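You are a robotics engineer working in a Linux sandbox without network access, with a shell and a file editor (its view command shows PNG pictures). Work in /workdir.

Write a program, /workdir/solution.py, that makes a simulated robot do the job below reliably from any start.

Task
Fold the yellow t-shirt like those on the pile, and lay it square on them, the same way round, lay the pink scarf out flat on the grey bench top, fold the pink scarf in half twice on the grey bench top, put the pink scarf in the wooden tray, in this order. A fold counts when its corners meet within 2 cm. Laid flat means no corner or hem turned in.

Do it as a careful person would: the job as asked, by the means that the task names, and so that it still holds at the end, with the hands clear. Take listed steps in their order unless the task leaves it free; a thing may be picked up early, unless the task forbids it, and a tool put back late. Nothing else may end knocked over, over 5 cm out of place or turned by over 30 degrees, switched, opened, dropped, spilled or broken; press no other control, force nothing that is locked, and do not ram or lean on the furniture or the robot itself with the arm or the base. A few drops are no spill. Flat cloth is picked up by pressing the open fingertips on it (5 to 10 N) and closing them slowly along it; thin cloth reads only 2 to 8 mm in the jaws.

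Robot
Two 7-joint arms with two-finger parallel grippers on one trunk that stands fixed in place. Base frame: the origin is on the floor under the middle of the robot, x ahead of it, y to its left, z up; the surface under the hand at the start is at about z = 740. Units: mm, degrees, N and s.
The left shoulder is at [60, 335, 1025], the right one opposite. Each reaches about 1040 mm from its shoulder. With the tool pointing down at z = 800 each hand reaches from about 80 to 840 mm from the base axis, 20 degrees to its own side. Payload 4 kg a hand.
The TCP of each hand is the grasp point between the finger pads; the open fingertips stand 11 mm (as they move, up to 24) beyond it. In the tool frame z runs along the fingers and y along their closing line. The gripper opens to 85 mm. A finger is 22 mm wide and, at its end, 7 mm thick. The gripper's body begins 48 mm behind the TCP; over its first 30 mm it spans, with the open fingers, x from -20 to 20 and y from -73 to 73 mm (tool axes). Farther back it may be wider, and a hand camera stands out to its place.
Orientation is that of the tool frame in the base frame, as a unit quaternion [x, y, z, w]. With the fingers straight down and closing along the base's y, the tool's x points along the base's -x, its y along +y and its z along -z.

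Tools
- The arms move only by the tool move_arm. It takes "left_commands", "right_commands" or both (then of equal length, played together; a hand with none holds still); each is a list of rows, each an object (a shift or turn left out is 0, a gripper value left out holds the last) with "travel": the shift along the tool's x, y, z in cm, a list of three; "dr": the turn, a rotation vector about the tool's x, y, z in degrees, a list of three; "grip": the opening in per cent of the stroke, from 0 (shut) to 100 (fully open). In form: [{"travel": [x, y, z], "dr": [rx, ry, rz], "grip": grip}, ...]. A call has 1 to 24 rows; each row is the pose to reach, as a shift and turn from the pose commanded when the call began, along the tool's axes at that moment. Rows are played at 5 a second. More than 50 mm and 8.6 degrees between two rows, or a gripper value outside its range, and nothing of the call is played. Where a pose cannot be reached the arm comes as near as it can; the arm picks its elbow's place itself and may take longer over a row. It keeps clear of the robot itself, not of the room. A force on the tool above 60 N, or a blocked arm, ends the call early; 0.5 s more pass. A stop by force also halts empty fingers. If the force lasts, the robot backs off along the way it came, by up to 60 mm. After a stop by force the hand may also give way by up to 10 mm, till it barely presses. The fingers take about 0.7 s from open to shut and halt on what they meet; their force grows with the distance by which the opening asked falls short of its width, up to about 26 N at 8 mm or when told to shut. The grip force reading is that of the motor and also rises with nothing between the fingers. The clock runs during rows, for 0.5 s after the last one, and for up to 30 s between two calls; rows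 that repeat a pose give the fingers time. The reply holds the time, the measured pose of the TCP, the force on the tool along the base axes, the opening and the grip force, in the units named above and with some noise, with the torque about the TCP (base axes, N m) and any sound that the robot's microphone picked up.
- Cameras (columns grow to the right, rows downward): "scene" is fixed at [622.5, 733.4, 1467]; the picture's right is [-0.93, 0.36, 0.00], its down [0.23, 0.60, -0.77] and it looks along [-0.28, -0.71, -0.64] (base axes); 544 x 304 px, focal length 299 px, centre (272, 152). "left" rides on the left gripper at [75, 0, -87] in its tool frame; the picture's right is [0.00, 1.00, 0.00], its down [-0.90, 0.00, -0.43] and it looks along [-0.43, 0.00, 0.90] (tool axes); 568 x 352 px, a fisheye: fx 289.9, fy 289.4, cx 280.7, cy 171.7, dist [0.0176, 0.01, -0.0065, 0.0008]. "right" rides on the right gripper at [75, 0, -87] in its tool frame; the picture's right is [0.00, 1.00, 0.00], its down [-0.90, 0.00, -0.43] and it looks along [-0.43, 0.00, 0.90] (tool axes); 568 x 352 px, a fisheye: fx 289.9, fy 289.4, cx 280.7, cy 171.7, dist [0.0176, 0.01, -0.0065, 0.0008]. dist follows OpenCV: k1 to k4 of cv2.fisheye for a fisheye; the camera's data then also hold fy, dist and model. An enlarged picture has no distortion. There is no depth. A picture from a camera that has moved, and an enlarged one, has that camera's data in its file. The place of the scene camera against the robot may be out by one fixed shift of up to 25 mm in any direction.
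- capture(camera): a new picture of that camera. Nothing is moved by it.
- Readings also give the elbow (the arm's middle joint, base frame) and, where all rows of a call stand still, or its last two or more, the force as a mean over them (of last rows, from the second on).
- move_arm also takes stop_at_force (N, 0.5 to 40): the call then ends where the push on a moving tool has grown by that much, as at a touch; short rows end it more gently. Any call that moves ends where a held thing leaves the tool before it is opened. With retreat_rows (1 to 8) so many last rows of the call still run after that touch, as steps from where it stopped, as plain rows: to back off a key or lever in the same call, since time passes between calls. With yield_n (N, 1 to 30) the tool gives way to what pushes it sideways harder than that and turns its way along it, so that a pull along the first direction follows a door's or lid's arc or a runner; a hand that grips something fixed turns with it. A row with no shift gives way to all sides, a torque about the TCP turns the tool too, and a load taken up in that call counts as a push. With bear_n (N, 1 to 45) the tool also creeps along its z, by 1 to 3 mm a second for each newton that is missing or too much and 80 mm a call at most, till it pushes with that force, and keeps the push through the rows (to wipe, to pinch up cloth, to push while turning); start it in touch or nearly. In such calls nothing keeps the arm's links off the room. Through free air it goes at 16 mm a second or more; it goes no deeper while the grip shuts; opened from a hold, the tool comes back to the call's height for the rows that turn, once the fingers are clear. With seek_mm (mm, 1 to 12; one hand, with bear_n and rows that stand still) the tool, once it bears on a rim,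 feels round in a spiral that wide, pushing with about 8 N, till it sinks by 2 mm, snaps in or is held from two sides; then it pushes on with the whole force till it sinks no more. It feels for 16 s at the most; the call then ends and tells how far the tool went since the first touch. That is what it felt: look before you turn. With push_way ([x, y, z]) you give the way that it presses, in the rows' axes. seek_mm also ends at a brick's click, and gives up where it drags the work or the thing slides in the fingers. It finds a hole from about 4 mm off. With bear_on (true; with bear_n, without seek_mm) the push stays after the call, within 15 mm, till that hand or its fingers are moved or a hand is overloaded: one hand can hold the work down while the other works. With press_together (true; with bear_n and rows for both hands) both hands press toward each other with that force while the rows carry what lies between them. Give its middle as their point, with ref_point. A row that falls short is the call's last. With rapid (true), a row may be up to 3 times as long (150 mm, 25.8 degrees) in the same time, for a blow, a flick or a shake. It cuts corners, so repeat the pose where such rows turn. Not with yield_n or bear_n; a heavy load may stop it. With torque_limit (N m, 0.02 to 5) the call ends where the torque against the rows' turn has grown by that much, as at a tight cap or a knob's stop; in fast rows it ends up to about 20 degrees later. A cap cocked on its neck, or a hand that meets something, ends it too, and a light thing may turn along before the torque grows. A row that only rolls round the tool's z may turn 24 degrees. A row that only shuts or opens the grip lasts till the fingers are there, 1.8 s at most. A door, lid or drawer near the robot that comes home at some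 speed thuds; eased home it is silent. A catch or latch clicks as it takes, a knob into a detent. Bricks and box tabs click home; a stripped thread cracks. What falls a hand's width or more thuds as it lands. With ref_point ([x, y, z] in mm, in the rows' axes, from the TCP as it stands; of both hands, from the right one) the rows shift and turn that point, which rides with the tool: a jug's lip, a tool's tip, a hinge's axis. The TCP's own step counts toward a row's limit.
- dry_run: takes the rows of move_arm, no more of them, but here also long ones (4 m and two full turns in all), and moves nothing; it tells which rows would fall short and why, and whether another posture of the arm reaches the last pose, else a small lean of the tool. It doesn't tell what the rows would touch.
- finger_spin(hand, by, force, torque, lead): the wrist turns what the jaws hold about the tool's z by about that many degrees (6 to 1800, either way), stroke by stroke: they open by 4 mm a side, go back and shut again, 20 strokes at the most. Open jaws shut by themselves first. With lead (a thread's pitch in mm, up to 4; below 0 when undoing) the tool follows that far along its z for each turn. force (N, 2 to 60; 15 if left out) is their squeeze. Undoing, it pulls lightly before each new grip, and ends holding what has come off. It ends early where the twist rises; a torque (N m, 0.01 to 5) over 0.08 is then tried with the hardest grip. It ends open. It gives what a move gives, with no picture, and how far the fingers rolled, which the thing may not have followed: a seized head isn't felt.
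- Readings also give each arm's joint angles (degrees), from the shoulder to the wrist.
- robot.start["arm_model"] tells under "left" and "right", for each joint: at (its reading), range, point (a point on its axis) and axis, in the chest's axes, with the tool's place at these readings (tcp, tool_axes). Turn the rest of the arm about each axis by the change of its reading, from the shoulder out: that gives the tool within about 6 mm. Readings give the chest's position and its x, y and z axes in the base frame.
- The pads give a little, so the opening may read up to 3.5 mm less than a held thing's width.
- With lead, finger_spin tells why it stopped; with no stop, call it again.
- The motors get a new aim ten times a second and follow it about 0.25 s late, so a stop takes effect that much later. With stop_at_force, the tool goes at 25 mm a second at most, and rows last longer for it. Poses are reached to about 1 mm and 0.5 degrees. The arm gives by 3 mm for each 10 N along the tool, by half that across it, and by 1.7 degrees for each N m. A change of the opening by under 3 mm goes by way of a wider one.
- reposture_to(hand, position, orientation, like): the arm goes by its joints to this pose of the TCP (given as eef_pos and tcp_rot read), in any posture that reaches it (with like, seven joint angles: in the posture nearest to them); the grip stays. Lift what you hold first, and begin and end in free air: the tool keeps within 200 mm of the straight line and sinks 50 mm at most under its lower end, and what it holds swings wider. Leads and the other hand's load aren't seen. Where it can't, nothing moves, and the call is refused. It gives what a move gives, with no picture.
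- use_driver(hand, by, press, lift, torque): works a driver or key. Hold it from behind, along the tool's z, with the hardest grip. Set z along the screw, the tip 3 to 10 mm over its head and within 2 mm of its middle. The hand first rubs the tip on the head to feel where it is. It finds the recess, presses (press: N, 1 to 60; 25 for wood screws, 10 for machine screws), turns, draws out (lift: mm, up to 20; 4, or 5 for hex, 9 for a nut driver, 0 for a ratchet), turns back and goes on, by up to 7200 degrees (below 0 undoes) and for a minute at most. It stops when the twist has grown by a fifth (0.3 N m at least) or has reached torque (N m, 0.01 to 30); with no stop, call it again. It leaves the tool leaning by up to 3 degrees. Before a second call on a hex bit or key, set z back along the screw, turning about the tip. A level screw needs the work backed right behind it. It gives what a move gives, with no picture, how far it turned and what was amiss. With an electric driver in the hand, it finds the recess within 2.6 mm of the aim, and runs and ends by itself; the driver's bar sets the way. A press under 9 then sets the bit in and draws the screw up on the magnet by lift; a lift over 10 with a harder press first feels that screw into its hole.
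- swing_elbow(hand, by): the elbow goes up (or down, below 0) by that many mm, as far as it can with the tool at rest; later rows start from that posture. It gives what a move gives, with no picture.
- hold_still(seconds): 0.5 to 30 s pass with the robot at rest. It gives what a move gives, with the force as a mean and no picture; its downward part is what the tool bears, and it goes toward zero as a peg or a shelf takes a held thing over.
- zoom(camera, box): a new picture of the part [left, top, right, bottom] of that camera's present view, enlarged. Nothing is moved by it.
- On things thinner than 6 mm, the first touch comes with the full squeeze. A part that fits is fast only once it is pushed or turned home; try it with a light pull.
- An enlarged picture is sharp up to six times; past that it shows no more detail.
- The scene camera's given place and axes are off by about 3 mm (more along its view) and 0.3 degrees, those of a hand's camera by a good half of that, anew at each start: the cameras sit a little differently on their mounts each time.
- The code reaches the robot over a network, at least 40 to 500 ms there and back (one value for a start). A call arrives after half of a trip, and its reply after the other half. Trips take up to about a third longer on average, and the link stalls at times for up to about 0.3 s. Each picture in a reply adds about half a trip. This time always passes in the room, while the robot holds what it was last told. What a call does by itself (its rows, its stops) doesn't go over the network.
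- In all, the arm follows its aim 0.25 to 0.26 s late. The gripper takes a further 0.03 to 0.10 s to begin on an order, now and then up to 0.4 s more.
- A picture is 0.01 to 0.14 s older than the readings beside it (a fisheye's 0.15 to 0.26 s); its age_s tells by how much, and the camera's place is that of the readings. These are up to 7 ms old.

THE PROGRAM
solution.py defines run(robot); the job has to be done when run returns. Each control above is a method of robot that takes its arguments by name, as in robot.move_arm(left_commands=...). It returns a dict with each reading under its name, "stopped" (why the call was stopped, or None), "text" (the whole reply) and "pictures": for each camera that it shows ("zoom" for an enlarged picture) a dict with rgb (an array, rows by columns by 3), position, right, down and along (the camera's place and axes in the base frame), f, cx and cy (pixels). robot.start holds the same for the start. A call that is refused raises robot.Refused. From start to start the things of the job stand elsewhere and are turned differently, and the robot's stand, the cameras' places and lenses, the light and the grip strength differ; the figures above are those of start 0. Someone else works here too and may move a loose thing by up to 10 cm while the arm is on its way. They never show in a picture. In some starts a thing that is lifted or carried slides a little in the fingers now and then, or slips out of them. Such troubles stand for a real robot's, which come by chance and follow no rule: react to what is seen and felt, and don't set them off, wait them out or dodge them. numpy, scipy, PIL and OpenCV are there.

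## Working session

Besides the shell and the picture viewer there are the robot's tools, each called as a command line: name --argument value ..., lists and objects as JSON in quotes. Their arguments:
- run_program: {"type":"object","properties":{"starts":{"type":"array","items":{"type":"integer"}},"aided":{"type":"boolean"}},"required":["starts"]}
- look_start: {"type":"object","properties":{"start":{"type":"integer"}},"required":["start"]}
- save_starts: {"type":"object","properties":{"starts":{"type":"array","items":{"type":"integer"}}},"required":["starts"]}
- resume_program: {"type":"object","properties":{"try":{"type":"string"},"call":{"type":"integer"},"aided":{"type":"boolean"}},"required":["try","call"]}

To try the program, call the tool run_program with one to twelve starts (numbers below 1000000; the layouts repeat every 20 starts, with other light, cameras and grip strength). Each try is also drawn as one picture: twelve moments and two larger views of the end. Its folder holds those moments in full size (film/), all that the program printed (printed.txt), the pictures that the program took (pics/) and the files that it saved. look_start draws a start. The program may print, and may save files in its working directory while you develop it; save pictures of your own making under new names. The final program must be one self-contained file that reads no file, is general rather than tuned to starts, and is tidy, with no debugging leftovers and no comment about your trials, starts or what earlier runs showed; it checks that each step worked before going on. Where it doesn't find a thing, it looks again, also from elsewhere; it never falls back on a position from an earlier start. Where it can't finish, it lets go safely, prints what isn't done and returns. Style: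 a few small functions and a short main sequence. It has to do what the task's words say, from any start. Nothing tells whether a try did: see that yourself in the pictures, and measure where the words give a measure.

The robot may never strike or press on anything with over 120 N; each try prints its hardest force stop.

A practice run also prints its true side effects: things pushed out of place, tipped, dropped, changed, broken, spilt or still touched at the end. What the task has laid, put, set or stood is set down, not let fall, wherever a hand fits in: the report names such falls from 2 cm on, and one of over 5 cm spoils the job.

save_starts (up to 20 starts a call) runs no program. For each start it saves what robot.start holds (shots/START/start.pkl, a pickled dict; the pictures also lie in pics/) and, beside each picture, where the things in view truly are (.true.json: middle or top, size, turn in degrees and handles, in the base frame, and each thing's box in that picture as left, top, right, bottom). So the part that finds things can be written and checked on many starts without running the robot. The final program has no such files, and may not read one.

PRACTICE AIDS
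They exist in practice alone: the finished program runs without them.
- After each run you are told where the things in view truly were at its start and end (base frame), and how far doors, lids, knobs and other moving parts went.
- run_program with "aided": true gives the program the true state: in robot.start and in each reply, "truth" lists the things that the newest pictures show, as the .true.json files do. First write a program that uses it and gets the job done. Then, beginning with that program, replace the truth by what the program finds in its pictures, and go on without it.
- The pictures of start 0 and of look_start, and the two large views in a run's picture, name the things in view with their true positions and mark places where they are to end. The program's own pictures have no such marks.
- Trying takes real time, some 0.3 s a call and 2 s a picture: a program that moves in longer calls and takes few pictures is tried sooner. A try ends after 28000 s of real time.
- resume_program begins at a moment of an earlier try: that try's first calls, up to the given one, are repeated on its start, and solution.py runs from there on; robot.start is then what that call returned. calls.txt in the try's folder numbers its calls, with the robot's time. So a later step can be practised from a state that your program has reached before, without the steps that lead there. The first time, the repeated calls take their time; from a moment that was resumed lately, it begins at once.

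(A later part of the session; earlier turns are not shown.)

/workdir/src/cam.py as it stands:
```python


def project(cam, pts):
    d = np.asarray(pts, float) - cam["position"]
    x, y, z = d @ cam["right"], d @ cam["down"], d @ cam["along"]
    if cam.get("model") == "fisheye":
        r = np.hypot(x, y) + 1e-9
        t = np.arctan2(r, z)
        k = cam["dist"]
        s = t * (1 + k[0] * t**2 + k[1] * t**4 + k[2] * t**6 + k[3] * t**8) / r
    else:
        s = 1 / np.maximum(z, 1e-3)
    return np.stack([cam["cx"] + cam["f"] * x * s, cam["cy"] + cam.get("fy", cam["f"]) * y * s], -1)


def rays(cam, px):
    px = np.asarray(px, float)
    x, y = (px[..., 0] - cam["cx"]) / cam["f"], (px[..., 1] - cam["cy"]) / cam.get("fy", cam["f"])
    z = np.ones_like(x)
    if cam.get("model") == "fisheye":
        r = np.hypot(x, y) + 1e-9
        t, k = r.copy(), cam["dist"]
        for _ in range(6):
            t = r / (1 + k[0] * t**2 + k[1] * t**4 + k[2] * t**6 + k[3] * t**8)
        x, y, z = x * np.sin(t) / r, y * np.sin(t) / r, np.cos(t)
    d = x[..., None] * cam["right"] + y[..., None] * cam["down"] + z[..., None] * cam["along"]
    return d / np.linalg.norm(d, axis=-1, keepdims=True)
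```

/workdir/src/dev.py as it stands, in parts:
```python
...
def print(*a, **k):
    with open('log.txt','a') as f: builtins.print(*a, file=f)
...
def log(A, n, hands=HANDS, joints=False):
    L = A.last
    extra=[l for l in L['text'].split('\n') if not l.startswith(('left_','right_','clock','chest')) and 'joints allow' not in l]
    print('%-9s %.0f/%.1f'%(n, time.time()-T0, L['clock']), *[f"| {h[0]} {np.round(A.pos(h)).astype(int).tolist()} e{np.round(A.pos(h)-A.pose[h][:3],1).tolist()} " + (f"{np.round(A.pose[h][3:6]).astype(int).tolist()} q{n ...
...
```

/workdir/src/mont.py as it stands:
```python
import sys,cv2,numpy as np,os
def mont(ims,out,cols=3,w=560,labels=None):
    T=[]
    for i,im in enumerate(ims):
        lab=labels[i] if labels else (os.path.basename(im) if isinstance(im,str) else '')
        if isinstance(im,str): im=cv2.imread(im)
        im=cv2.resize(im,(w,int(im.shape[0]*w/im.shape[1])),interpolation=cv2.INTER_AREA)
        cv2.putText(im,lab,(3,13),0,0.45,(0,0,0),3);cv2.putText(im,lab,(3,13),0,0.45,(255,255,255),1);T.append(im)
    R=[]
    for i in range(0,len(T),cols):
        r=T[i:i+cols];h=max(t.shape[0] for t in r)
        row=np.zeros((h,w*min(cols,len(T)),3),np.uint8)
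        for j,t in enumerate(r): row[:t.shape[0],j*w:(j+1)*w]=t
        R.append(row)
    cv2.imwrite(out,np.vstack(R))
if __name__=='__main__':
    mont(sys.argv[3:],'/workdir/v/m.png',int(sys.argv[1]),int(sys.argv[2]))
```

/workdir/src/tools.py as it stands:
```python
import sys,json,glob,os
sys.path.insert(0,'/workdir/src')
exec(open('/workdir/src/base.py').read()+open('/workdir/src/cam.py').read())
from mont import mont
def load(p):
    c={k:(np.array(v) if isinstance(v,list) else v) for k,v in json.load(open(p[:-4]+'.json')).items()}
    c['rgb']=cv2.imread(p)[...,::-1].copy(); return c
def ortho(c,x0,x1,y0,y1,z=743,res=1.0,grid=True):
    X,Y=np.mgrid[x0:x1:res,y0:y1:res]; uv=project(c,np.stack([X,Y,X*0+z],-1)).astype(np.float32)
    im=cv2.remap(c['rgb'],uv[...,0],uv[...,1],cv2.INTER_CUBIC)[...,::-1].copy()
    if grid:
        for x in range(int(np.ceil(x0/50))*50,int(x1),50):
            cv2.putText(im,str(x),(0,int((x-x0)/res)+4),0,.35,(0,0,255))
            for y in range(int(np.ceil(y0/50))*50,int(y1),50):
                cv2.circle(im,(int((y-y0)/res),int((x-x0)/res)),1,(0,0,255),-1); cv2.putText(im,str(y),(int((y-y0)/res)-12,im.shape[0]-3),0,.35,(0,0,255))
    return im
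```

```bash
cd /workdir; 
python3 - <<'E'
exec(open('src/tools.py').read())
import re
ims=[];lab=[]
for s in [0,1,3,4,5,6]:
    T=open(f'runs/009_start{s}/log.txt').read().split('trial')[1:]
    P=sorted(glob.glob(f'runs/009_start{s}/pics/*zoom.png'))
    for i,t in enumerate(T):
        L=t.split('\n'); print(s,L[0],'F','/'.join(re.findall(r', ([-\d.]+)\] w',L[1])),'/'.join(re.findall(r', ([-\d.]+)\] w',L[2])),'w',*['/'.join(re.findall(r' w([\d.]+)',l)) for l in L[2:4]])
        ims.append(P[2*i]);lab.append(L[0])
mont(ims,'v/m.png',7,240,lab)
E
```

```text
0  0 1 20 6 -2 F 3.6/6.6 4.2/6.2 w 0.1/1.2 0.1/1.2
0  0 1 30 6 -2 F 7.1/6.7 6.6/8.0 w 5.9/0.0 1.6/0.0
0  0 1 30 6 -3.5 F 15.2/13.0 16.5/12.8 w 4.1/3.3 1.6/0.0
0  0 1 45 6 -2 F 9.4/11.3 14.0/14.7 w 2.6/5.3 2.6/2.0
0  0 1 30 -3 -3.5 F 11.9/11.9 12.8/13.4 w 1.8/5.3 1.8/0.0
0  0 1 45 -8 -2 F 10.1/9.8 12.4/13.8 w 2.0/2.3 2.0/2.3
0  0 1 60 -25 -2 F 10.1/8.3 15.4/15.3 w 1.8/12.7 1.8/12.7
1  0 5 20 6 -2 F 8.2/5.2 3.3/4.8 w 0.0/0.1 0.0/0.1
1  0 5 30 6 -2 F 5.4/7.1 4.1/4.4 w 0.2/1.7 0.2/1.7
1  0 5 30 6 -3.5 F 8.1/8.4 5.4/7.2 w 0.5/1.9 0.5/1.9
1  0 5 45 6 -2 F 26.1/7.1 21.4/4.7 w 8.1/2.2 0.0/2.2
1  0 5 30 -3 -3.5 F 8.7/7.9 5.4/6.3 w 0.0/0.0 0.0/0.0
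1  0 5 45 -8 -2 F 6.2/5.0 3.2/3.1 w 0.0/1.8 0.0/1.8
1  0 5 60 -25 -2 F 6.2/5.9 2.5/4.2 w 0.0/2.6 0.0/2.6
3  45 1 20 6 -2 F 2.7/8.5 3.7/6.6 w 2.0/0.1 1.5/0.1
3  45 1 30 6 -2 F 4.7/6.4 3.9/5.6 w 1.5/1.5 1.5/1.0
3  45 1 30 6 -3.5 F 6.7/8.2 8.0/9.6 w 2.5/3.4 2.2/0.1
3  45 1 45 6 -2 F 7.1/5.7 9.3/9.5 w 2.4/4.3 2.4/1.4
3  45 1 30 -3 -3.5 F 6.3/7.5 7.3/8.1 w 2.9/1.8 1.6/1.8
3  45 1 45 -8 -2 F 5.1/6.3 7.3/9.6 w 4.6/2.7 4.6/2.1
3  45 1 60 -25 -2 F 5.6/6.8 12.4/13.5 w 4.4/2.5 3.2/2.5
4  45 5 20 6 -2 F 5.1/6.6 2.6/4.1 w 0.1/0.1 0.1/0.1
4  45 5 30 6 -2 F 4.7/6.3 2.3/5.4 w 1.9/0.1 1.9/0.1
4  45 5 30 6 -3.5 F 6.1/8.7 4.5/5.6 w 2.1/0.2 2.1/0.2
4  45 5 45 6 -2 F 3.5/6.4 2.7/5.3 w 1.9/1.9 2.7/1.9
4  45 5 30 -3 -3.5 F 5.5/9.4 4.4/6.8 w 2.1/0.0 2.1/0.0
4  45 5 45 -8 -2 F 4.6/10.4 4.0/9.8 w 2.0/4.0 2.0/4.0
4  45 5 60 -25 -2 F 3.6/7.1 3.4/6.8 w 2.9/3.7 3.7/4.1
5  90 1 20 6 -2 F 6.2/9.3 6.9/9.3 w 0.0/0.0 0.0/0.0
5  90 1 30 6 -2 F 5.8/7.9 5.2/9.9 w 1.8/1.7 1.3/0.0
5  90 1 30 6 -3.5 F 6.9/11.3 7.1/10.9 w 2.3/1.0 1.6/0.3
5  90 1 45 6 -2 F 10.3/11.5 10.3/13.8 w 1.7/7.9 1.7/6.9
5  90 1 30 -3 -3.5 F 11.5/10.3 12.5/9.9 w 0.6/2.0 0.1/2.0
5  90 1 45 -8 -2 F 9.0/6.3 11.1/9.3 w 1.8/2.9 1.8/2.1
5  90 1 60 -25 -2 F 7.5/5.1 12.2/12.1 w 3.6/0.0 1.5/0.0
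6  90 5 20 6 -2 F 2.7/4.5 0.7/3.2 w 0.0/0.0 0.0/0.0
6  90 5 30 6 -2 F 0.9/7.1 0.0/3.4 w 0.0/0.1 0.0/0.1
6  90 5 30 6 -3.5 F 5.6/8.3 2.9/4.6 w 2.2/0.0 2.2/0.0
6  90 5 45 6 -2 F 2.6/4.3 0.3/3.1 w 0.2/1.9 0.2/1.9
6  90 5 30 -3 -3.5 F 4.1/6.0 2.1/4.3 w 0.1/2.0 0.1/2.0
6  90 5 45 -8 -2 F 2.0/4.1 0.7/3.3 w 1.9/2.3 1.9/2.3
6  90 5 60 -25 -2 F 1.0/4.9 -0.4/3.0 w 0.1/2.1 0.1/2.1
```

View /workdir/v/m.png

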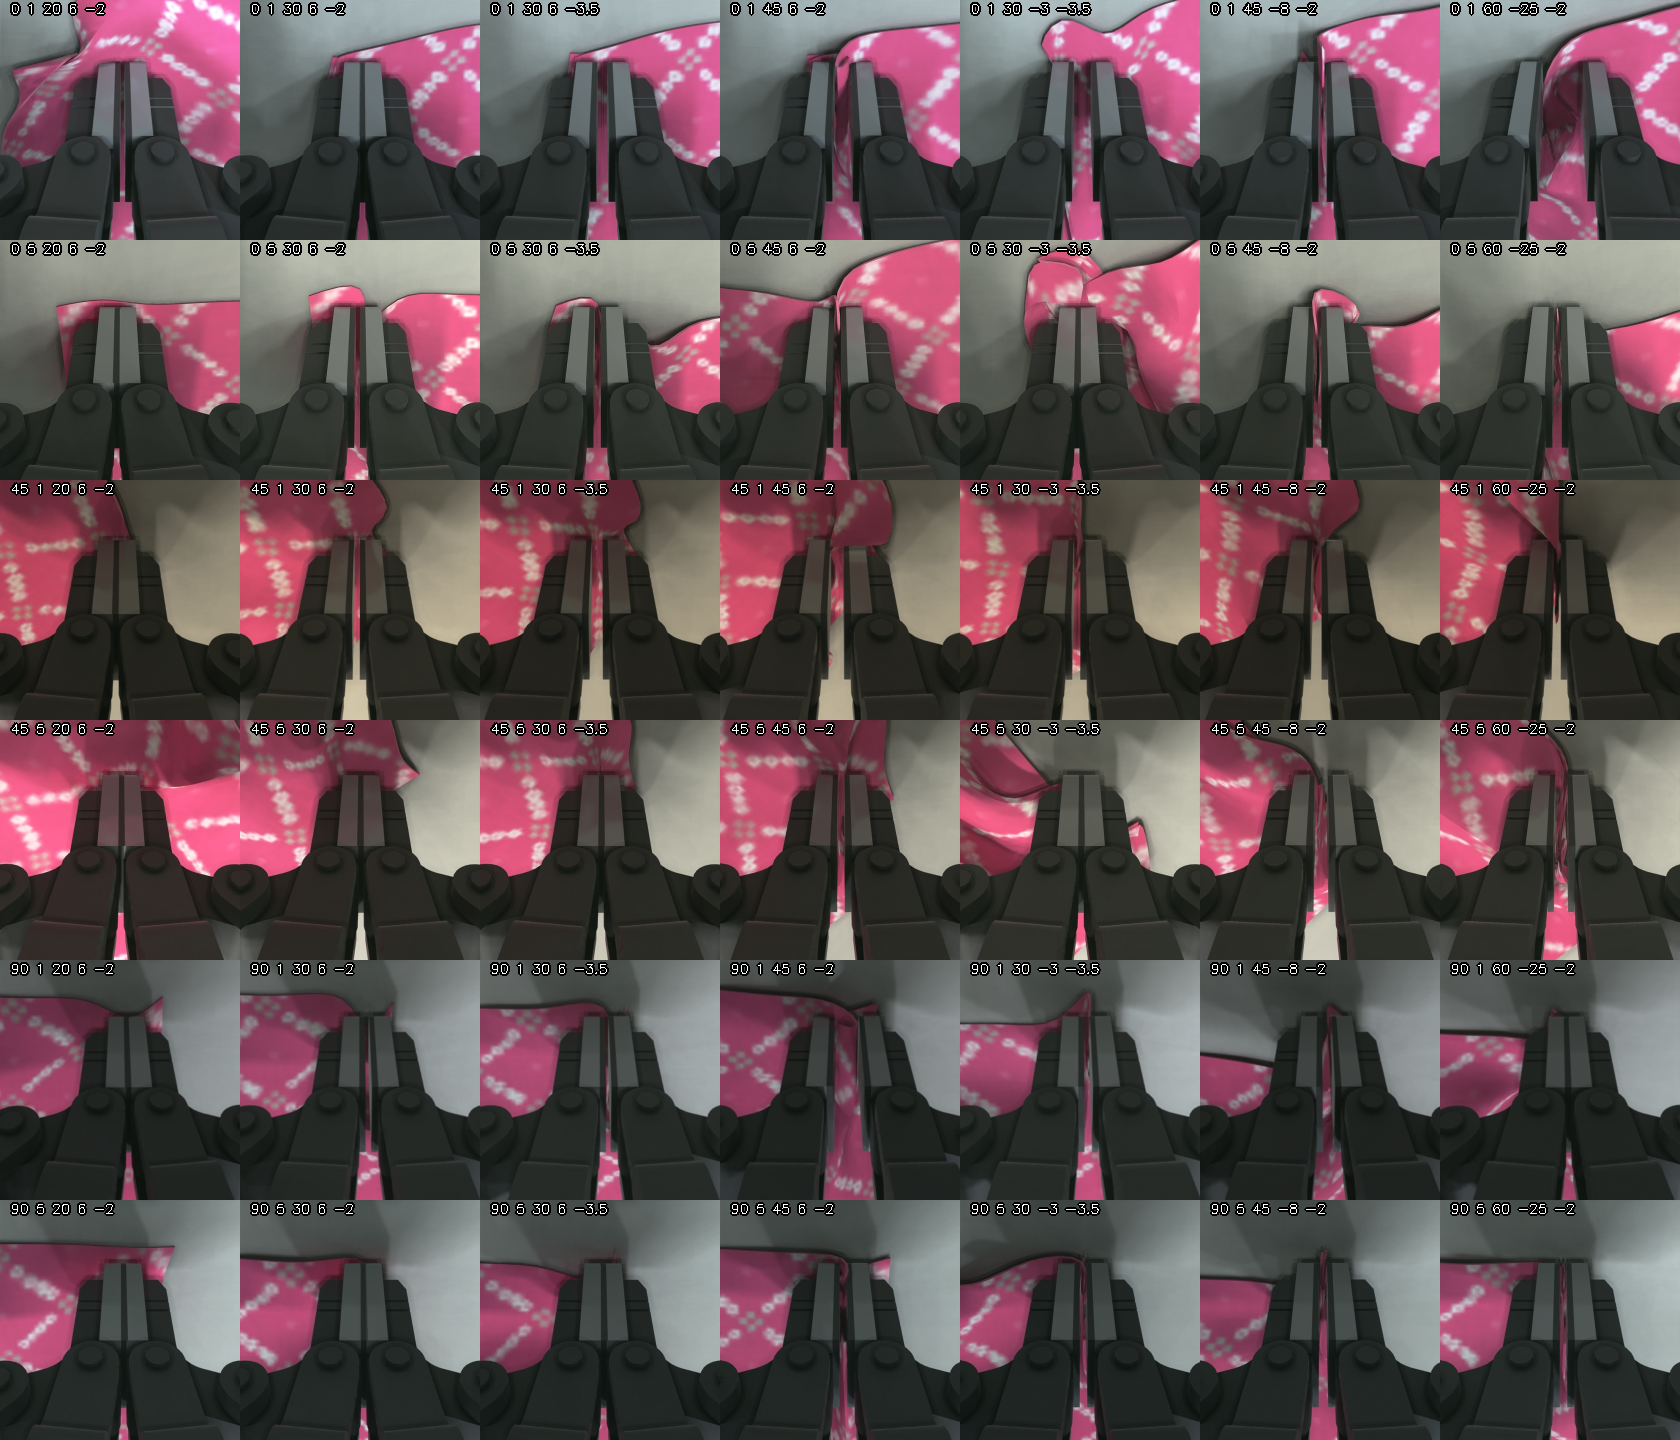

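```bash
cd /workdir; ls; ls src runs | head -80; cat src/base.py
```

```text
pics
runs
shots
solution.py
src
start0
v
runs:
002_start0
003_start0
003_start1
003_start3
003_start4
004_start0
004_start1
004_start10
004_start11
004_start2
004_start3
004_start4
004_start5
004_start6
004_start7
004_start8
004_start9
005_start0
006_start4
007_start5
008_start0
008_start1
008_start10
008_start11
008_start12
008_start13
008_start3
008_start4
008_start5
008_start6
008_start7
008_start9
009_start0
009_start1
009_start3
009_start4
009_start5
009_start6

src:
base.py
cam.py
dev.py
e1.py
e2.py
e3.py
e4.py
e5.py
e6.py
e7.py
kin.py
mont.py
tools.py
import time
import cv2
import numpy as np
from scipy.spatial.transform import Rotation as Rot

HANDS = ("left", "right")
SHOULDER = {"left": np.array([60.0, 335.0, 1025.0]), "right": np.array([60.0, -335.0, 1025.0])}
UPPER, FORE, WRIST = 421.0, 314.0, 310.0
DOWN = Rot.from_quat([1, 0, 0, 0])
norm = np.linalg.norm


def vec(*parts):
    return np.hstack(parts).astype(float)


def unit(v):
    return np.asarray(v, float) / (norm(v) + 1e-9)


def bearing(v):
    return np.degrees(np.arctan2(v[1], v[0]))


def heading(degrees):
    return vec(np.cos(np.radians(degrees)), np.sin(np.radians(degrees)))


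def wrap(angle, period=360):
    return (angle + period / 2) % period - period / 2


def attitude(pose):
    """A pose is x, y, z, yaw, the fingers' lean toward x and y, and the opening."""
    return Rot.from_rotvec([pose[5], -pose[4], 0], degrees=True) * Rot.from_euler("z", pose[3], degrees=True) * DOWN


def within_reach(hand, pose):
    """The pose, with the fingers leaning outward as far as the arm needs to get there."""
    pose = pose.copy()
    out = unit((pose[:3] - SHOULDER[hand])[:2])
    for _ in range(45):
        along = attitude(pose).apply([0, 0, 1])
        wrist = pose[:3] - WRIST * along - SHOULDER[hand]
        d = norm(wrist)
        if d < 262:
            pose[4:6] -= 2 * out
            continue
        if d < UPPER + FORE - 22:
            slope = np.arcsin(wrist[2] / d) - np.arccos(np.clip((d * d + FORE**2 - UPPER**2) / (2 * d * FORE), -1, 1))
            if along @ vec(np.cos(slope) * unit(wrist[:2]), np.sin(slope)) > np.cos(np.radians(108)):
                break
        pose[4:6] += 2 * out
    return pose


class Arms:
    def __init__(self, robot):
        self.robot, self.last = robot, dict(robot.start)
        self.pose = {h: self.measured(h, -np.sign(self.last[h + "_joint angles"][6]) * s * 100) for h, s in zip(HANDS, (1, -1))}

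    def pos(self, hand):
        return vec(self.last[hand + "_eef_pos"])

    def measured(self, hand, near):
        r = Rot.from_quat(self.last[hand + "_tcp_rot"])
        along = r.apply([0, 0, 1])
        lean = unit(along[:2]) * np.degrees(np.arccos(np.clip(-along[2], -1, 1)))
        yaw = bearing((Rot.from_rotvec([-lean[1], lean[0], 0], degrees=True) * r).apply([1, 0, 0]))
        return vec(self.pos(hand), near + wrap(yaw - near), lean, self.last[hand + "_width"])

    def at(self, hand, xy=None, z=None, yaw=None, lean=None, gap=None):
        pose = self.pose[hand].copy()
        for part, value in ((slice(0, 2), xy), (2, z), (3, yaw), (slice(4, 6), lean), (6, gap)):
            if value is not None:
                pose[part] = value
        return pose

    def rows(self, hand, poses):
        start, back = self.pose[hand], attitude(self.pose[hand]).inv()
        return [{"travel": (back.apply(p[:3] - start[:3]) / 10).tolist(), "dr": (back * attitude(p)).as_rotvec(degrees=True).tolist(),
                 "grip": float(np.clip(p[6] / 0.85, 0, 100))} for p in poses]

    def move(self, ways, step=45.0, **options):
        ways = {h: np.atleast_2d(w) for h, w in ways.items()}
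        path = {h: [self.pose[h]] for h in ways}
        turn = 25 if options.get("rapid") else 8.4
        for i in range(max(map(len, ways.values()))):
            goal = {h: within_reach(h, w[min(i, len(w) - 1)]) for h, w in ways.items()}
            n = max(int(np.ceil(max(norm((goal[h] - path[h][-1])[:3]) / step, norm((goal[h] - path[h][-1])[3:6]) / turn, 0.1))) for h in ways)
            while True:
                legs = {h: [path[h][-1]] + [within_reach(h, vec(p[:6], goal[h][6])) for p in np.linspace(path[h][-1], goal[h], n + 1)[1:]] for h in ways}
                if all(np.degrees((attitude(a).inv() * attitude(b)).magnitude()) <= turn for q in legs.values() for a, b in zip(q, q[1:])) or n > 100:
                    break
                n += 1
            for h in ways:
                path[h] += legs[h][1:]
        for i in range(1, len(next(iter(path.values()))), 24):
            part = {h: q[i:i + 24] for h, q in path.items()}
            reply = self.robot.move_arm(**{h + "_commands": self.rows(h, q) for h, q in part.items()}, **options)
            self.last.update(reply)
            short = reply["stopped"] or any(norm(self.pos(h) - q[-1][:3]) > 25 for h, q in part.items())
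            for h, q in part.items():
                self.pose[h] = vec(self.measured(h, q[len(q) // 2][3])[:6], q[-1][6]) if short else q[-1]
            if short:
                return False
        return True
```

```bash
cd /workdir; cat src/cam.py src/dev.py src/tools.py src/mont.py; echo ------; cat src/e5.py; echo -----; cat src/e6.py; echo -----; cat src/e7.py
```

```text
def project(cam, pts):
    d = np.asarray(pts, float) - cam["position"]
    x, y, z = d @ cam["right"], d @ cam["down"], d @ cam["along"]
    if cam.get("model") == "fisheye":
        r = np.hypot(x, y) + 1e-9
        t = np.arctan2(r, z)
        k = cam["dist"]
        s = t * (1 + k[0] * t**2 + k[1] * t**4 + k[2] * t**6 + k[3] * t**8) / r
    else:
        s = 1 / np.maximum(z, 1e-3)
    return np.stack([cam["cx"] + cam["f"] * x * s, cam["cy"] + cam.get("fy", cam["f"]) * y * s], -1)


def rays(cam, px):
    px = np.asarray(px, float)
    x, y = (px[..., 0] - cam["cx"]) / cam["f"], (px[..., 1] - cam["cy"]) / cam.get("fy", cam["f"])
    z = np.ones_like(x)
    if cam.get("model") == "fisheye":
        r = np.hypot(x, y) + 1e-9
        t, k = r.copy(), cam["dist"]
        for _ in range(6):
            t = r / (1 + k[0] * t**2 + k[1] * t**4 + k[2] * t**6 + k[3] * t**8)
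        x, y, z = x * np.sin(t) / r, y * np.sin(t) / r, np.cos(t)
    d = x[..., None] * cam["right"] + y[..., None] * cam["down"] + z[..., None] * cam["along"]
    return d / np.linalg.norm(d, axis=-1, keepdims=True)


import pickle, os, json, glob, builtins
T0 = time.time()
def print(*a, **k):
    with open('log.txt','a') as f: builtins.print(*a, file=f)
def which(robot):
    key = robot.start['right_eef_pos']
    for s in range(20):
        d = pickle.load(open(f'/workdir/shots/{s}/start.pkl','rb'))
        if np.allclose(d['right_eef_pos'], key, atol=0.6): return s
def log(A, n, hands=HANDS, joints=False):
    L = A.last
    extra=[l for l in L['text'].split('\n') if not l.startswith(('left_','right_','clock','chest')) and 'joints allow' not in l]
    print('%-9s %.0f/%.1f'%(n, time.time()-T0, L['clock']), *[f"| {h[0]} {np.round(A.pos(h)).astype(int).tolist()} e{np.round(A.pos(h)-A.pose[h][:3],1).tolist()} " + (f"{np.round(A.pose[h][3:6]).astype(int).tolist()} q{np.round(L[h+'_joint angles']).astype(int).tolist()} ez{L[h+'_elbow'][2]:.0f}" if joints else f"F{L[h+'_force']} w{L[h+'_width']} g{L[h+'_grip_force']}") for h in hands], *extra)
def cap(A, c, box=None, who='yellow'):
    r = A.robot.capture(camera=c) if box is None else A.robot.zoom(camera=c, box=box)
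    t = [t for t in r.get('truth',[]) if who in t['name']]
    if t: print('   truth', str({k: t[0].get(k) for k in ('own_corners','neck','lies_open','top_z')}).replace('.0',''))
    return t[0] if t else None
import sys,json,glob,os
sys.path.insert(0,'/workdir/src')
exec(open('/workdir/src/base.py').read()+open('/workdir/src/cam.py').read())
from mont import mont
def load(p):
    c={k:(np.array(v) if isinstance(v,list) else v) for k,v in json.load(open(p[:-4]+'.json')).items()}
    c['rgb']=cv2.imread(p)[...,::-1].copy(); return c
def ortho(c,x0,x1,y0,y1,z=743,res=1.0,grid=True):
    X,Y=np.mgrid[x0:x1:res,y0:y1:res]; uv=project(c,np.stack([X,Y,X*0+z],-1)).astype(np.float32)
    im=cv2.remap(c['rgb'],uv[...,0],uv[...,1],cv2.INTER_CUBIC)[...,::-1].copy()
    if grid:
        for x in range(int(np.ceil(x0/50))*50,int(x1),50):
            cv2.putText(im,str(x),(0,int((x-x0)/res)+4),0,.35,(0,0,255))
            for y in range(int(np.ceil(y0/50))*50,int(y1),50):
                cv2.circle(im,(int((y-y0)/res),int((x-x0)/res)),1,(0,0,255),-1); cv2.putText(im,str(y),(int((y-y0)/res)-12,im.shape[0]-3),0,.35,(0,0,255))
    return im
import sys,cv2,numpy as np,os
def mont(ims,out,cols=3,w=560,labels=None):
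    T=[]
    for i,im in enumerate(ims):
        lab=labels[i] if labels else (os.path.basename(im) if isinstance(im,str) else '')
        if isinstance(im,str): im=cv2.imread(im)
        im=cv2.resize(im,(w,int(im.shape[0]*w/im.shape[1])),interpolation=cv2.INTER_AREA)
        cv2.putText(im,lab,(3,13),0,0.45,(0,0,0),3);cv2.putText(im,lab,(3,13),0,0.45,(255,255,255),1);T.append(im)
    R=[]
    for i in range(0,len(T),cols):
        r=T[i:i+cols];h=max(t.shape[0] for t in r)
        row=np.zeros((h,w*min(cols,len(T)),3),np.uint8)
        for j,t in enumerate(r): row[:t.shape[0],j*w:(j+1)*w]=t
        R.append(row)
    cv2.imwrite(out,np.vstack(R))
if __name__=='__main__':
    mont(sys.argv[3:],'/workdir/v/m.png',int(sys.argv[1]),int(sys.argv[2]))
------
def tip(w): return 24 - 13*(max(w-14,0)/71)**2.15
def pinch(A, spots, gap=40, dz=-1):
    A.move({h: [A.at(h,p,860,yaw,0,gap), A.at(h,p,790,yaw,0,gap), A.at(h,p,772,yaw,0,gap), A.at(h,p,766,yaw,0,gap), A.at(h,p,740+tip(gap)+dz,yaw,0,gap)] for h,(p,yaw) in spots.items()}); log(A,'press',spots)
    A.move({h: A.at(h,gap=0) for h in spots}); log(A,'shut',spots)
def run(robot):
    A = Arms(robot); s=int(os.getcwd().split('start')[1].split('_')[0]); print(os.getcwd(), time.ctime())
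    tr = cap(A,'scene'); y0=140 if s==8 else -160
    c=np.array(tr['own_corners'])[:,:2]
    yl,yr={4:(90,-90),5:(45,-45),8:(0,0)}[s]
    A.move(dict(left=A.at('left',c[0],1000,yl),right=A.at('right',c[1],1000,yr)),rapid=True)
    pinch(A,dict(left=(c[0]+(-12,-18),yl),right=(c[1]+(-12,18),yr)))
    def both(x,z,w,**k): return dict(left=A.at('left',(x,y0-30+w/2),z,**k),right=A.at('right',(x,y0-30-w/2),z,**k))
    def seq(*ws): return {h:[w[h] for w in ws] for h in HANDS}
    A.move(seq(both(550,1000,250,lean=0),both(620,1270,250,lean=0))); log(A,'up')
    A.move(both(620,1270,330,lean=0),step=8,stop_at_force=1.5); log(A,'taut')
    w=A.pos('left')[1]-A.pos('right')[1]-6; print(w)
    cap(A,'scene')
    A.move(seq(both(830,1250,w,lean=0),both(780,1150,w,lean=0),both(560,880,w,lean=0),both(320,790,w,lean=0),both(300,772,w,lean=0))); log(A,'laid')
    A.move(seq(both(300,772,w,gap=40),both(280,850,w,gap=40))); log(A,'open')
    A.move(dict(left=A.at('left',(450,y0+450),1100,0,0,85),right=A.at('right',(450,y0),1300,0,(15,0),85)),step=120,rapid=True); log(A,'look')
    cap(A,'right'); cap(A,'right',[130,0,430,260]); print(time.ctime())
-----
def tip(w): return 24 - 13*(max(w-14,0)/71)**2.15
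def pinch(A, spots, gap=40, dz=-2):
    A.move({h: A.at(h,p,860,yaw,0,gap) for h,(p,yaw) in spots.items()},step=110,rapid=True)
    A.move({h: [A.at(h,p,790,yaw,0,gap), A.at(h,p,772,yaw,0,gap), A.at(h,p,766,yaw,0,gap), A.at(h,p,740+tip(gap)+dz,yaw,0,gap)] for h,(p,yaw) in spots.items()}); log(A,'press',spots)
    A.move({h: A.at(h,gap=0) for h in spots}); log(A,'shut',spots)
def seq(*ws): return {h:[w[h] for w in ws] for h in ws[0]}
def run(robot):
    A = Arms(robot); s=int(os.getcwd().split('start')[1].split('_')[0]); k=[0,1,3,4,5,6,7,9,10,11,12,13].index(s)
    ang=[0,45,90][k//4]; bite=[16,26][k//2%2]; sw=[4,10][k%2]; gap=bite+12; print('variant',ang,bite,sw)
    tr = {t['name']: t for t in robot.start['truth']}['pink scarf']; y0=-80
    c=np.array(tr['own_corners'])[:,:2]
    def both(x,z,w,**k): return dict(left=A.at('left',(x,y0+w/2),z,lean=0,**k),right=A.at('right',(x,y0-w/2),z,lean=0,**k))
    def release():
        out={'left':heading(180-ang),'right':heading(180+ang)}
        A.move({h:[A.at(h,gap=25),A.at(h,A.pose[h][:2]+45*out[h],gap=25),A.at(h,A.pose[h][:2]+60*out[h],800,gap=25)] for h in HANDS},step=20); log(A,'open')
        A.move(dict(left=[A.at('left',z=900),A.at('left',(450,y0+350),1050,None,0,85)],right=[A.at('right',z=900),A.at('right',(500,y0),1180,0,(10,0),85)]),step=110,rapid=True)
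        return cap(A,'right',[140,0,420,260],'pink')
    def lay():
        A.move(seq({h:A.at(h,z=900) for h in HANDS},both(620,1130,220))); log(A,'up')
        A.move(both(620,1130,330),step=8,stop_at_force=1.5); log(A,'taut')
        w=A.pos('left')[1]-A.pos('right')[1]-6; print(w)
        A.move(seq(both(760,1110,w),both(720,1020,w),both(550,850,w),both(360,785,w),both(345,764+sw,w))); log(A,'laid')
        return release()
    A.move(dict(left=A.at('left',c[2],1000,90),right=A.at('right',c[3],1000,-60)),step=110,rapid=True)
    pinch(A,dict(left=(c[2]+(5,5),60),right=(c[3]+(3,10),-15)))
    A.move(dict(left=A.at('left',z=900,yaw=90),right=A.at('right',z=900,yaw=-60)))
    tr=lay()
    for it in range(3):
        c=np.array(tr['own_corners'])[:,:2].astype(float); c=c[np.argsort(-c[:,0])]
        far=c[:2][np.argsort(-c[:2,1])]; near=c[2:][np.argsort(-c[2:,1])]
        u=unit(far[0]-far[1]); f=vec(u[1],-u[0]); sp={}
        for h,p,sg in zip(HANDS,far,(1,-1)):
            o=heading(bearing(f)+sg*ang)
            q=p-o*(bite+(8 if ang==45 else 0)-gap/2)-(12*sg*u if ang==0 else 10*f if ang==90 else 0)
            sp[h]=(q,bearing(f)+sg*(90 if ang==0 else ang-90))
        pinch(A,sp,gap)
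        if it<2:
            if ang==45: A.move({h:A.at(h,z=950,yaw=sg*45) for h,sg in zip(HANDS,(1,-1))})
            tr=lay()
        else:
            W={}
            for h,p,n,sg in zip(HANDS,far,near,(1,-1)):
                a=sp[h][0]; b=n+f*(bite if ang<90 else 10)+u*((a-p)@u)
                W[h]=[A.at(h,a+(b-a)*t,764+z,sp[h][1]+(sg*90*t if ang==45 else 0),0) for t,z in ((.05,35),(.25,95),(.5,120),(.75,95),(.95,35),(1,sw))]
            A.move(W,step=30); log(A,'fold'); release()
-----
def tip(w): return 24 - 13*(max(w-14,0)/71)**2.15
def pinch(A, spots, gap=40, dz=-2, n=1):
    A.move({h: A.at(h,p,830,yaw,0,gap) for h,(p,yaw) in spots.items()},step=110,rapid=True)
    A.move({h: [A.at(h,p,790,yaw,0,gap), A.at(h,p,772,yaw,0,gap), A.at(h,p,766,yaw,0,gap), A.at(h,p,740+tip(gap)+dz,yaw,0,gap)] for h,(p,yaw) in spots.items()}); log(A,'press',spots)
    A.move({h: [A.at(h,z=740+tip(g)+dz+.3*(i+1),gap=g) for i,g in enumerate(np.linspace(gap,0,n+1)[1:])]+[A.at(h,z=764+dz+.3*n,gap=0)] if n>1 else A.at(h,gap=0) for h in spots}); log(A,'shut',spots)
def seq(*ws): return {h:[w[h] for w in ws] for h in ws[0]}
def run(robot):
    A = Arms(robot); s=int(os.getcwd().split('start')[1].split('_')[0]); k=[0,1,3,4,5,6].index(s)
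    ang=[0,45,90][k//2]; n=[1,5][k%2]
    tr = {t['name']: t for t in robot.start['truth']}['pink scarf']; y0=-120
    c=np.array(tr['own_corners'])[:,:2]
    def both(x,z,w,**k): return dict(left=A.at('left',(x,y0+w/2),z,lean=0,**k),right=A.at('right',(x,y0-w/2),z,lean=0,**k))
    A.move(dict(left=A.at('left',c[2],1000,90),right=A.at('right',c[3],1000,-60)),step=110,rapid=True)
    pinch(A,dict(left=(c[2]+(5,5),60),right=(c[3]+(3,10),-15)))
    A.move(seq({h:A.at(h,z=900) for h in HANDS},both(620,1130,220)))
    A.move(both(620,1130,330),step=8,stop_at_force=1.5)
    w=A.pos('left')[1]-A.pos('right')[1]-6
    A.move(seq(both(760,1110,w),both(720,1020,w),both(550,850,w),both(340,785,w),both(320,770,w),both(320,770,w,gap=30),both(320,850,w,gap=30)))
    for gap,off,dz in [(20,6,-2),(30,6,-2),(30,6,-3.5),(45,6,-2),(30,-3,-3.5),(45,-8,-2),(60,-25,-2)]:
        tr=cap(A,'scene',None,'pink'); print('trial',ang,n,gap,off,dz)
        c=np.array(tr['own_corners'])[:,:2].astype(float); c=c[np.argsort(-c[:,0])]
        far=c[:2][np.argsort(-c[:2,1])]
        u=unit(far[0]-far[1]); f=vec(u[1],-u[0]); sp={}
        for h,p,sg in zip(HANDS,far,(1,-1)):
            o=heading(bearing(f)+sg*ang)
            q=p-o*(off+(8 if ang==45 else 0)+gap/2)-(12*sg*u if ang==0 else 12*f if ang==90 else 0)
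            sp[h]=(q,bearing(f)+sg*(90 if ang==0 else ang-90))
        pinch(A,sp,gap,dz,n)
        cap(A,'right',[200,170,360,300],'none')
        A.move({h:A.at(h,A.pose[h][:2]+(-5,sg*8),830) for h,sg in zip(HANDS,(1,-1))}); log(A,'lift')
        cap(A,'right',[200,170,360,300],'none')
        A.move({h:[A.at(h,A.pose[h][:2]+(8,0),z,gap=g) for z,g in ((790,0),(770,0),(766,0),(766,gap),(820,gap))] for h in HANDS})
```

```bash
cd /workdir; ls runs/006_start4 runs/006_start4/pics runs/004_start4 runs/004_start4/pics; cat src/e4.py; echo; cat src/e3.py; cat shots/0/pics/*scene.true.json | head -c 5000
```

```text
runs/004_start4:
calls.txt
film
film.png
log.txt
pics
printed.txt
solution.py

runs/004_start4/pics:
000_left.json
000_left.png
000_right.json
000_right.png
000_scene.json
000_scene.png
010_left.json
010_left.png
018_scene.json
018_scene.png
022_right.json
022_right.png
023_zoom.json
023_zoom.png

runs/006_start4:
calls.txt
film
film.png
log.txt
pics
printed.txt
solution.py

runs/006_start4/pics:
024_zoom.json
024_zoom.png
026_scene.json
026_scene.png
034_scene.json
034_scene.png
040_right.json
040_right.png
041_zoom.json
041_zoom.png
def P(x,y,z,yaw=0,lx=0,ly=0,g=85): return vec(x,y,z,yaw,lx,ly,g)
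def run(robot):
    A = Arms(robot); print(A.pose)
    for n,l,r in [('roll',P(450,200,1100),P(450,-250,1100)),
        ('heap',P(450,300,1100),P(650,-680,930)),('heap90',P(450,300,1100,90),P(650,-680,930,-90)),('heap-90',P(450,300,1100,-90),P(650,-680,930,90)),
        ('hang',P(450,300,1100),P(560,-100,1350)),('look',P(450,300,1100),P(450,-160,1300,0,10)),('lookl',P(450,-260,1300,0,10),P(350,-600,1100)),
        ('both',P(700,-50,1250),P(700,-450,1250)),('near',P(270,-100,800),P(270,-400,800)),('near90',P(270,-100,800,90),P(270,-400,800,-90)),
        ('close',P(300,-80,800,90),P(300,-230,800,-90)),('closefar',P(700,-80,800,90),P(700,-230,800,-90)),('closer',P(500,-100,800,90),P(500,-220,800,-90)),
        ('apart',P(320,-100,900,0),P(620,-300,900,0)),('line',P(320,-480,900,0),P(620,-480,900,0)),('line',P(320,50,900,0),P(620,50,900,0)),
        ('line2',P(380,-160,900,90),P(540,-160,900,0)),('line3',P(380,-400,900,90),P(540,-400,900,0)),
        ('home',P(450,0,800,90,g=40),P(450,-300,800,-90,g=40))]:
        A.move(dict(left=l,right=r)); log(A,n,joints=True)
    for z in (772,768,766,764,762,760,758,772):
        A.move({h:A.at(h,z=z) for h in HANDS},step=15); log(A,'z%d'%z)
    A.move({h:A.at(h,z=761) for h in HANDS},step=15); log(A,'z761')
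    A.move({h:A.at(h,gap=0) for h in HANDS},step=15); log(A,'shut')
    A.move({h:A.at(h,z=800) for h in HANDS},step=15); log(A,'up')
    for g in (0,25,60,85):
        A.move({h:A.at(h,z=775,gap=g) for h in HANDS},step=15)
        A.move({h:A.at(h,z=745) for h in ['left']},step=3,stop_at_force=4); log(A,'touch%d'%g,['left'])

def tip(w): return 24 - 13*(max(w-12,0)/73)**2
def pinch(A, opening=40, n=4, dz=-1, **spots):
    A.move(**{h: [(vec(p[:2], 850), r, opening), (vec(p[:2], 790), r), (vec(p[:2], 772), r)] for h, (p, r) in spots.items()}); log(A,'above')
    A.move(step=6,**{h: [(vec(p[:2], 740+tip(opening)+dz), r)] for h, (p, r) in spots.items()}); log(A,'press')
    A.move(**{h: [(vec(p[:2], 740+tip(g)+dz+(1-g/opening)), r, g) for g in np.linspace(opening,0,n+1)[1:]] for h, (p, r) in spots.items()}); log(A,'pinched')
def run(robot):
    A = Arms(robot); s = which(robot); print('start', s, time.ctime())
    tr = {t['name']: t for t in robot.start['truth']}['yellow t-shirt']
    op, n, dz = [(40,4,-1),(40,1,-1),(30,2,0),(40,8,-1)][s%4]; print(op,n,dz)
    y0 = {t['name']: t for t in robot.start['truth']}['grey bench top']['top'][1]
    c = np.array(tr['own_corners'][2]); p = c[:2] + 13*unit(np.array(tr['centre'][:2])-c[:2])
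    yaw = -90 if s<6 else 0
    A.move(right=(vec(p, 930), aim(yaw), op))
    pinch(A, op,n,dz, right=(p, aim(yaw)))
    A.move(right=[(vec(p, 1000), aim(yaw)), ((560,y0+100,1280), aim(yaw,30,45))], left=((450,y0+450,1100),aim())); log(A,'up')
    A.move(right=[((560,y0-100,1000), aim(yaw)),((600,y0-330,850), aim(yaw))], left=[(None,),((480,y0+100,1100),aim())]); log(A,'laid')
    tr = cap(A,'left')
    c = np.array(tr['own_corners'][3]); p = c[:2] + 13*unit(np.array(tr['centre'][:2])-c[:2])
    pinch(A, op,n,dz, left=(p, aim()))
    A.move(left=((640,y0+150,1200),aim(0,35,-20)), right=((640,y0-150,1200),aim(yaw,35,0))); log(A,'both up')
    A.move(step=10,opts=dict(stop_at_force=2),left=((640,y0+230,1200),), right=((640,y0-230,1200),)); log(A,'stretch')
    cap(A,'scene')
    yl,yr=A.pos('left')[1]-4,A.pos('right')[1]+4
    A.move(left=[((720,yl,1180),),((480,yl,880),aim()),((300,yl,780),aim())], right=[((720,yr,1180),),((480,yr,880),aim(yaw)),((300,yr,780),aim(yaw))]); log(A,'laid')
    A.move(left=[(None,None,40),((300,yl,850),),((400,y0+400,1100),None,85)], right=[(None,None,40),((300,yr,850),),((420,y0,1150),aim(),85)]); log(A,'off')
    cap(A,'right'); cap(A,'right',[110,0,460,290])
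    print(time.ctime())
{"time_s": 0.0, "things": [{"name": "yellow t-shirt", "centre": [621.0, -576.0, 774.0], "corners": [[533.0, -504.0, 744.0], [607.0, -682.0, 743.0], [715.0, -609.0, 755.0], [610.0, -476.0, 752.0]], "top_z": 858.0, "own_corners": [[559.0, -574.0, 742.0], [615.0, -575.0, 741.0], [656.0, -672.0, 741.0], [567.0, -494.0, 741.0]], "lies_open": 0.2, "neck": [706.0, -592.0, 745.0], "box": [148, 82, 192, 117]}, {"name": "pink scarf", "centre": [643.0, 284.0, 757.0], "corners": [[544.0, 394.0, 754.0], [535.0, 169.0, 741.0], [734.0, 224.0, 762.0], [706.0, 363.0, 741.0]], "top_z": 798.0, "own_corners": [[676.0, 250.0, 741.0], [706.0, 363.0, 741.0], [545.0, 371.0, 741.0], [535.0, 169.0, 741.0]], "lies_open": 0.37, "box": [159, 223, 258, 304]}, {"name": "grey bench top", "top": [598.0, -160.0, 740.0], "size": [1230.0, 790.0], "yaw": 90.0}, {"name": "wooden tray", "top": [363.0, 240.0, 746.0], "size": [224.0, 224.0], "yaw": -90.0}, {"name": "wooden tray", "centre": [363.0, 240.0, 754.0], "size": [240.0, 240.0, 28.0], "yaw": -90.0, "tilt": 0, "foot_top_z": [740.0, 768.0], "box": [243, 182, 349, 271]}]}
```

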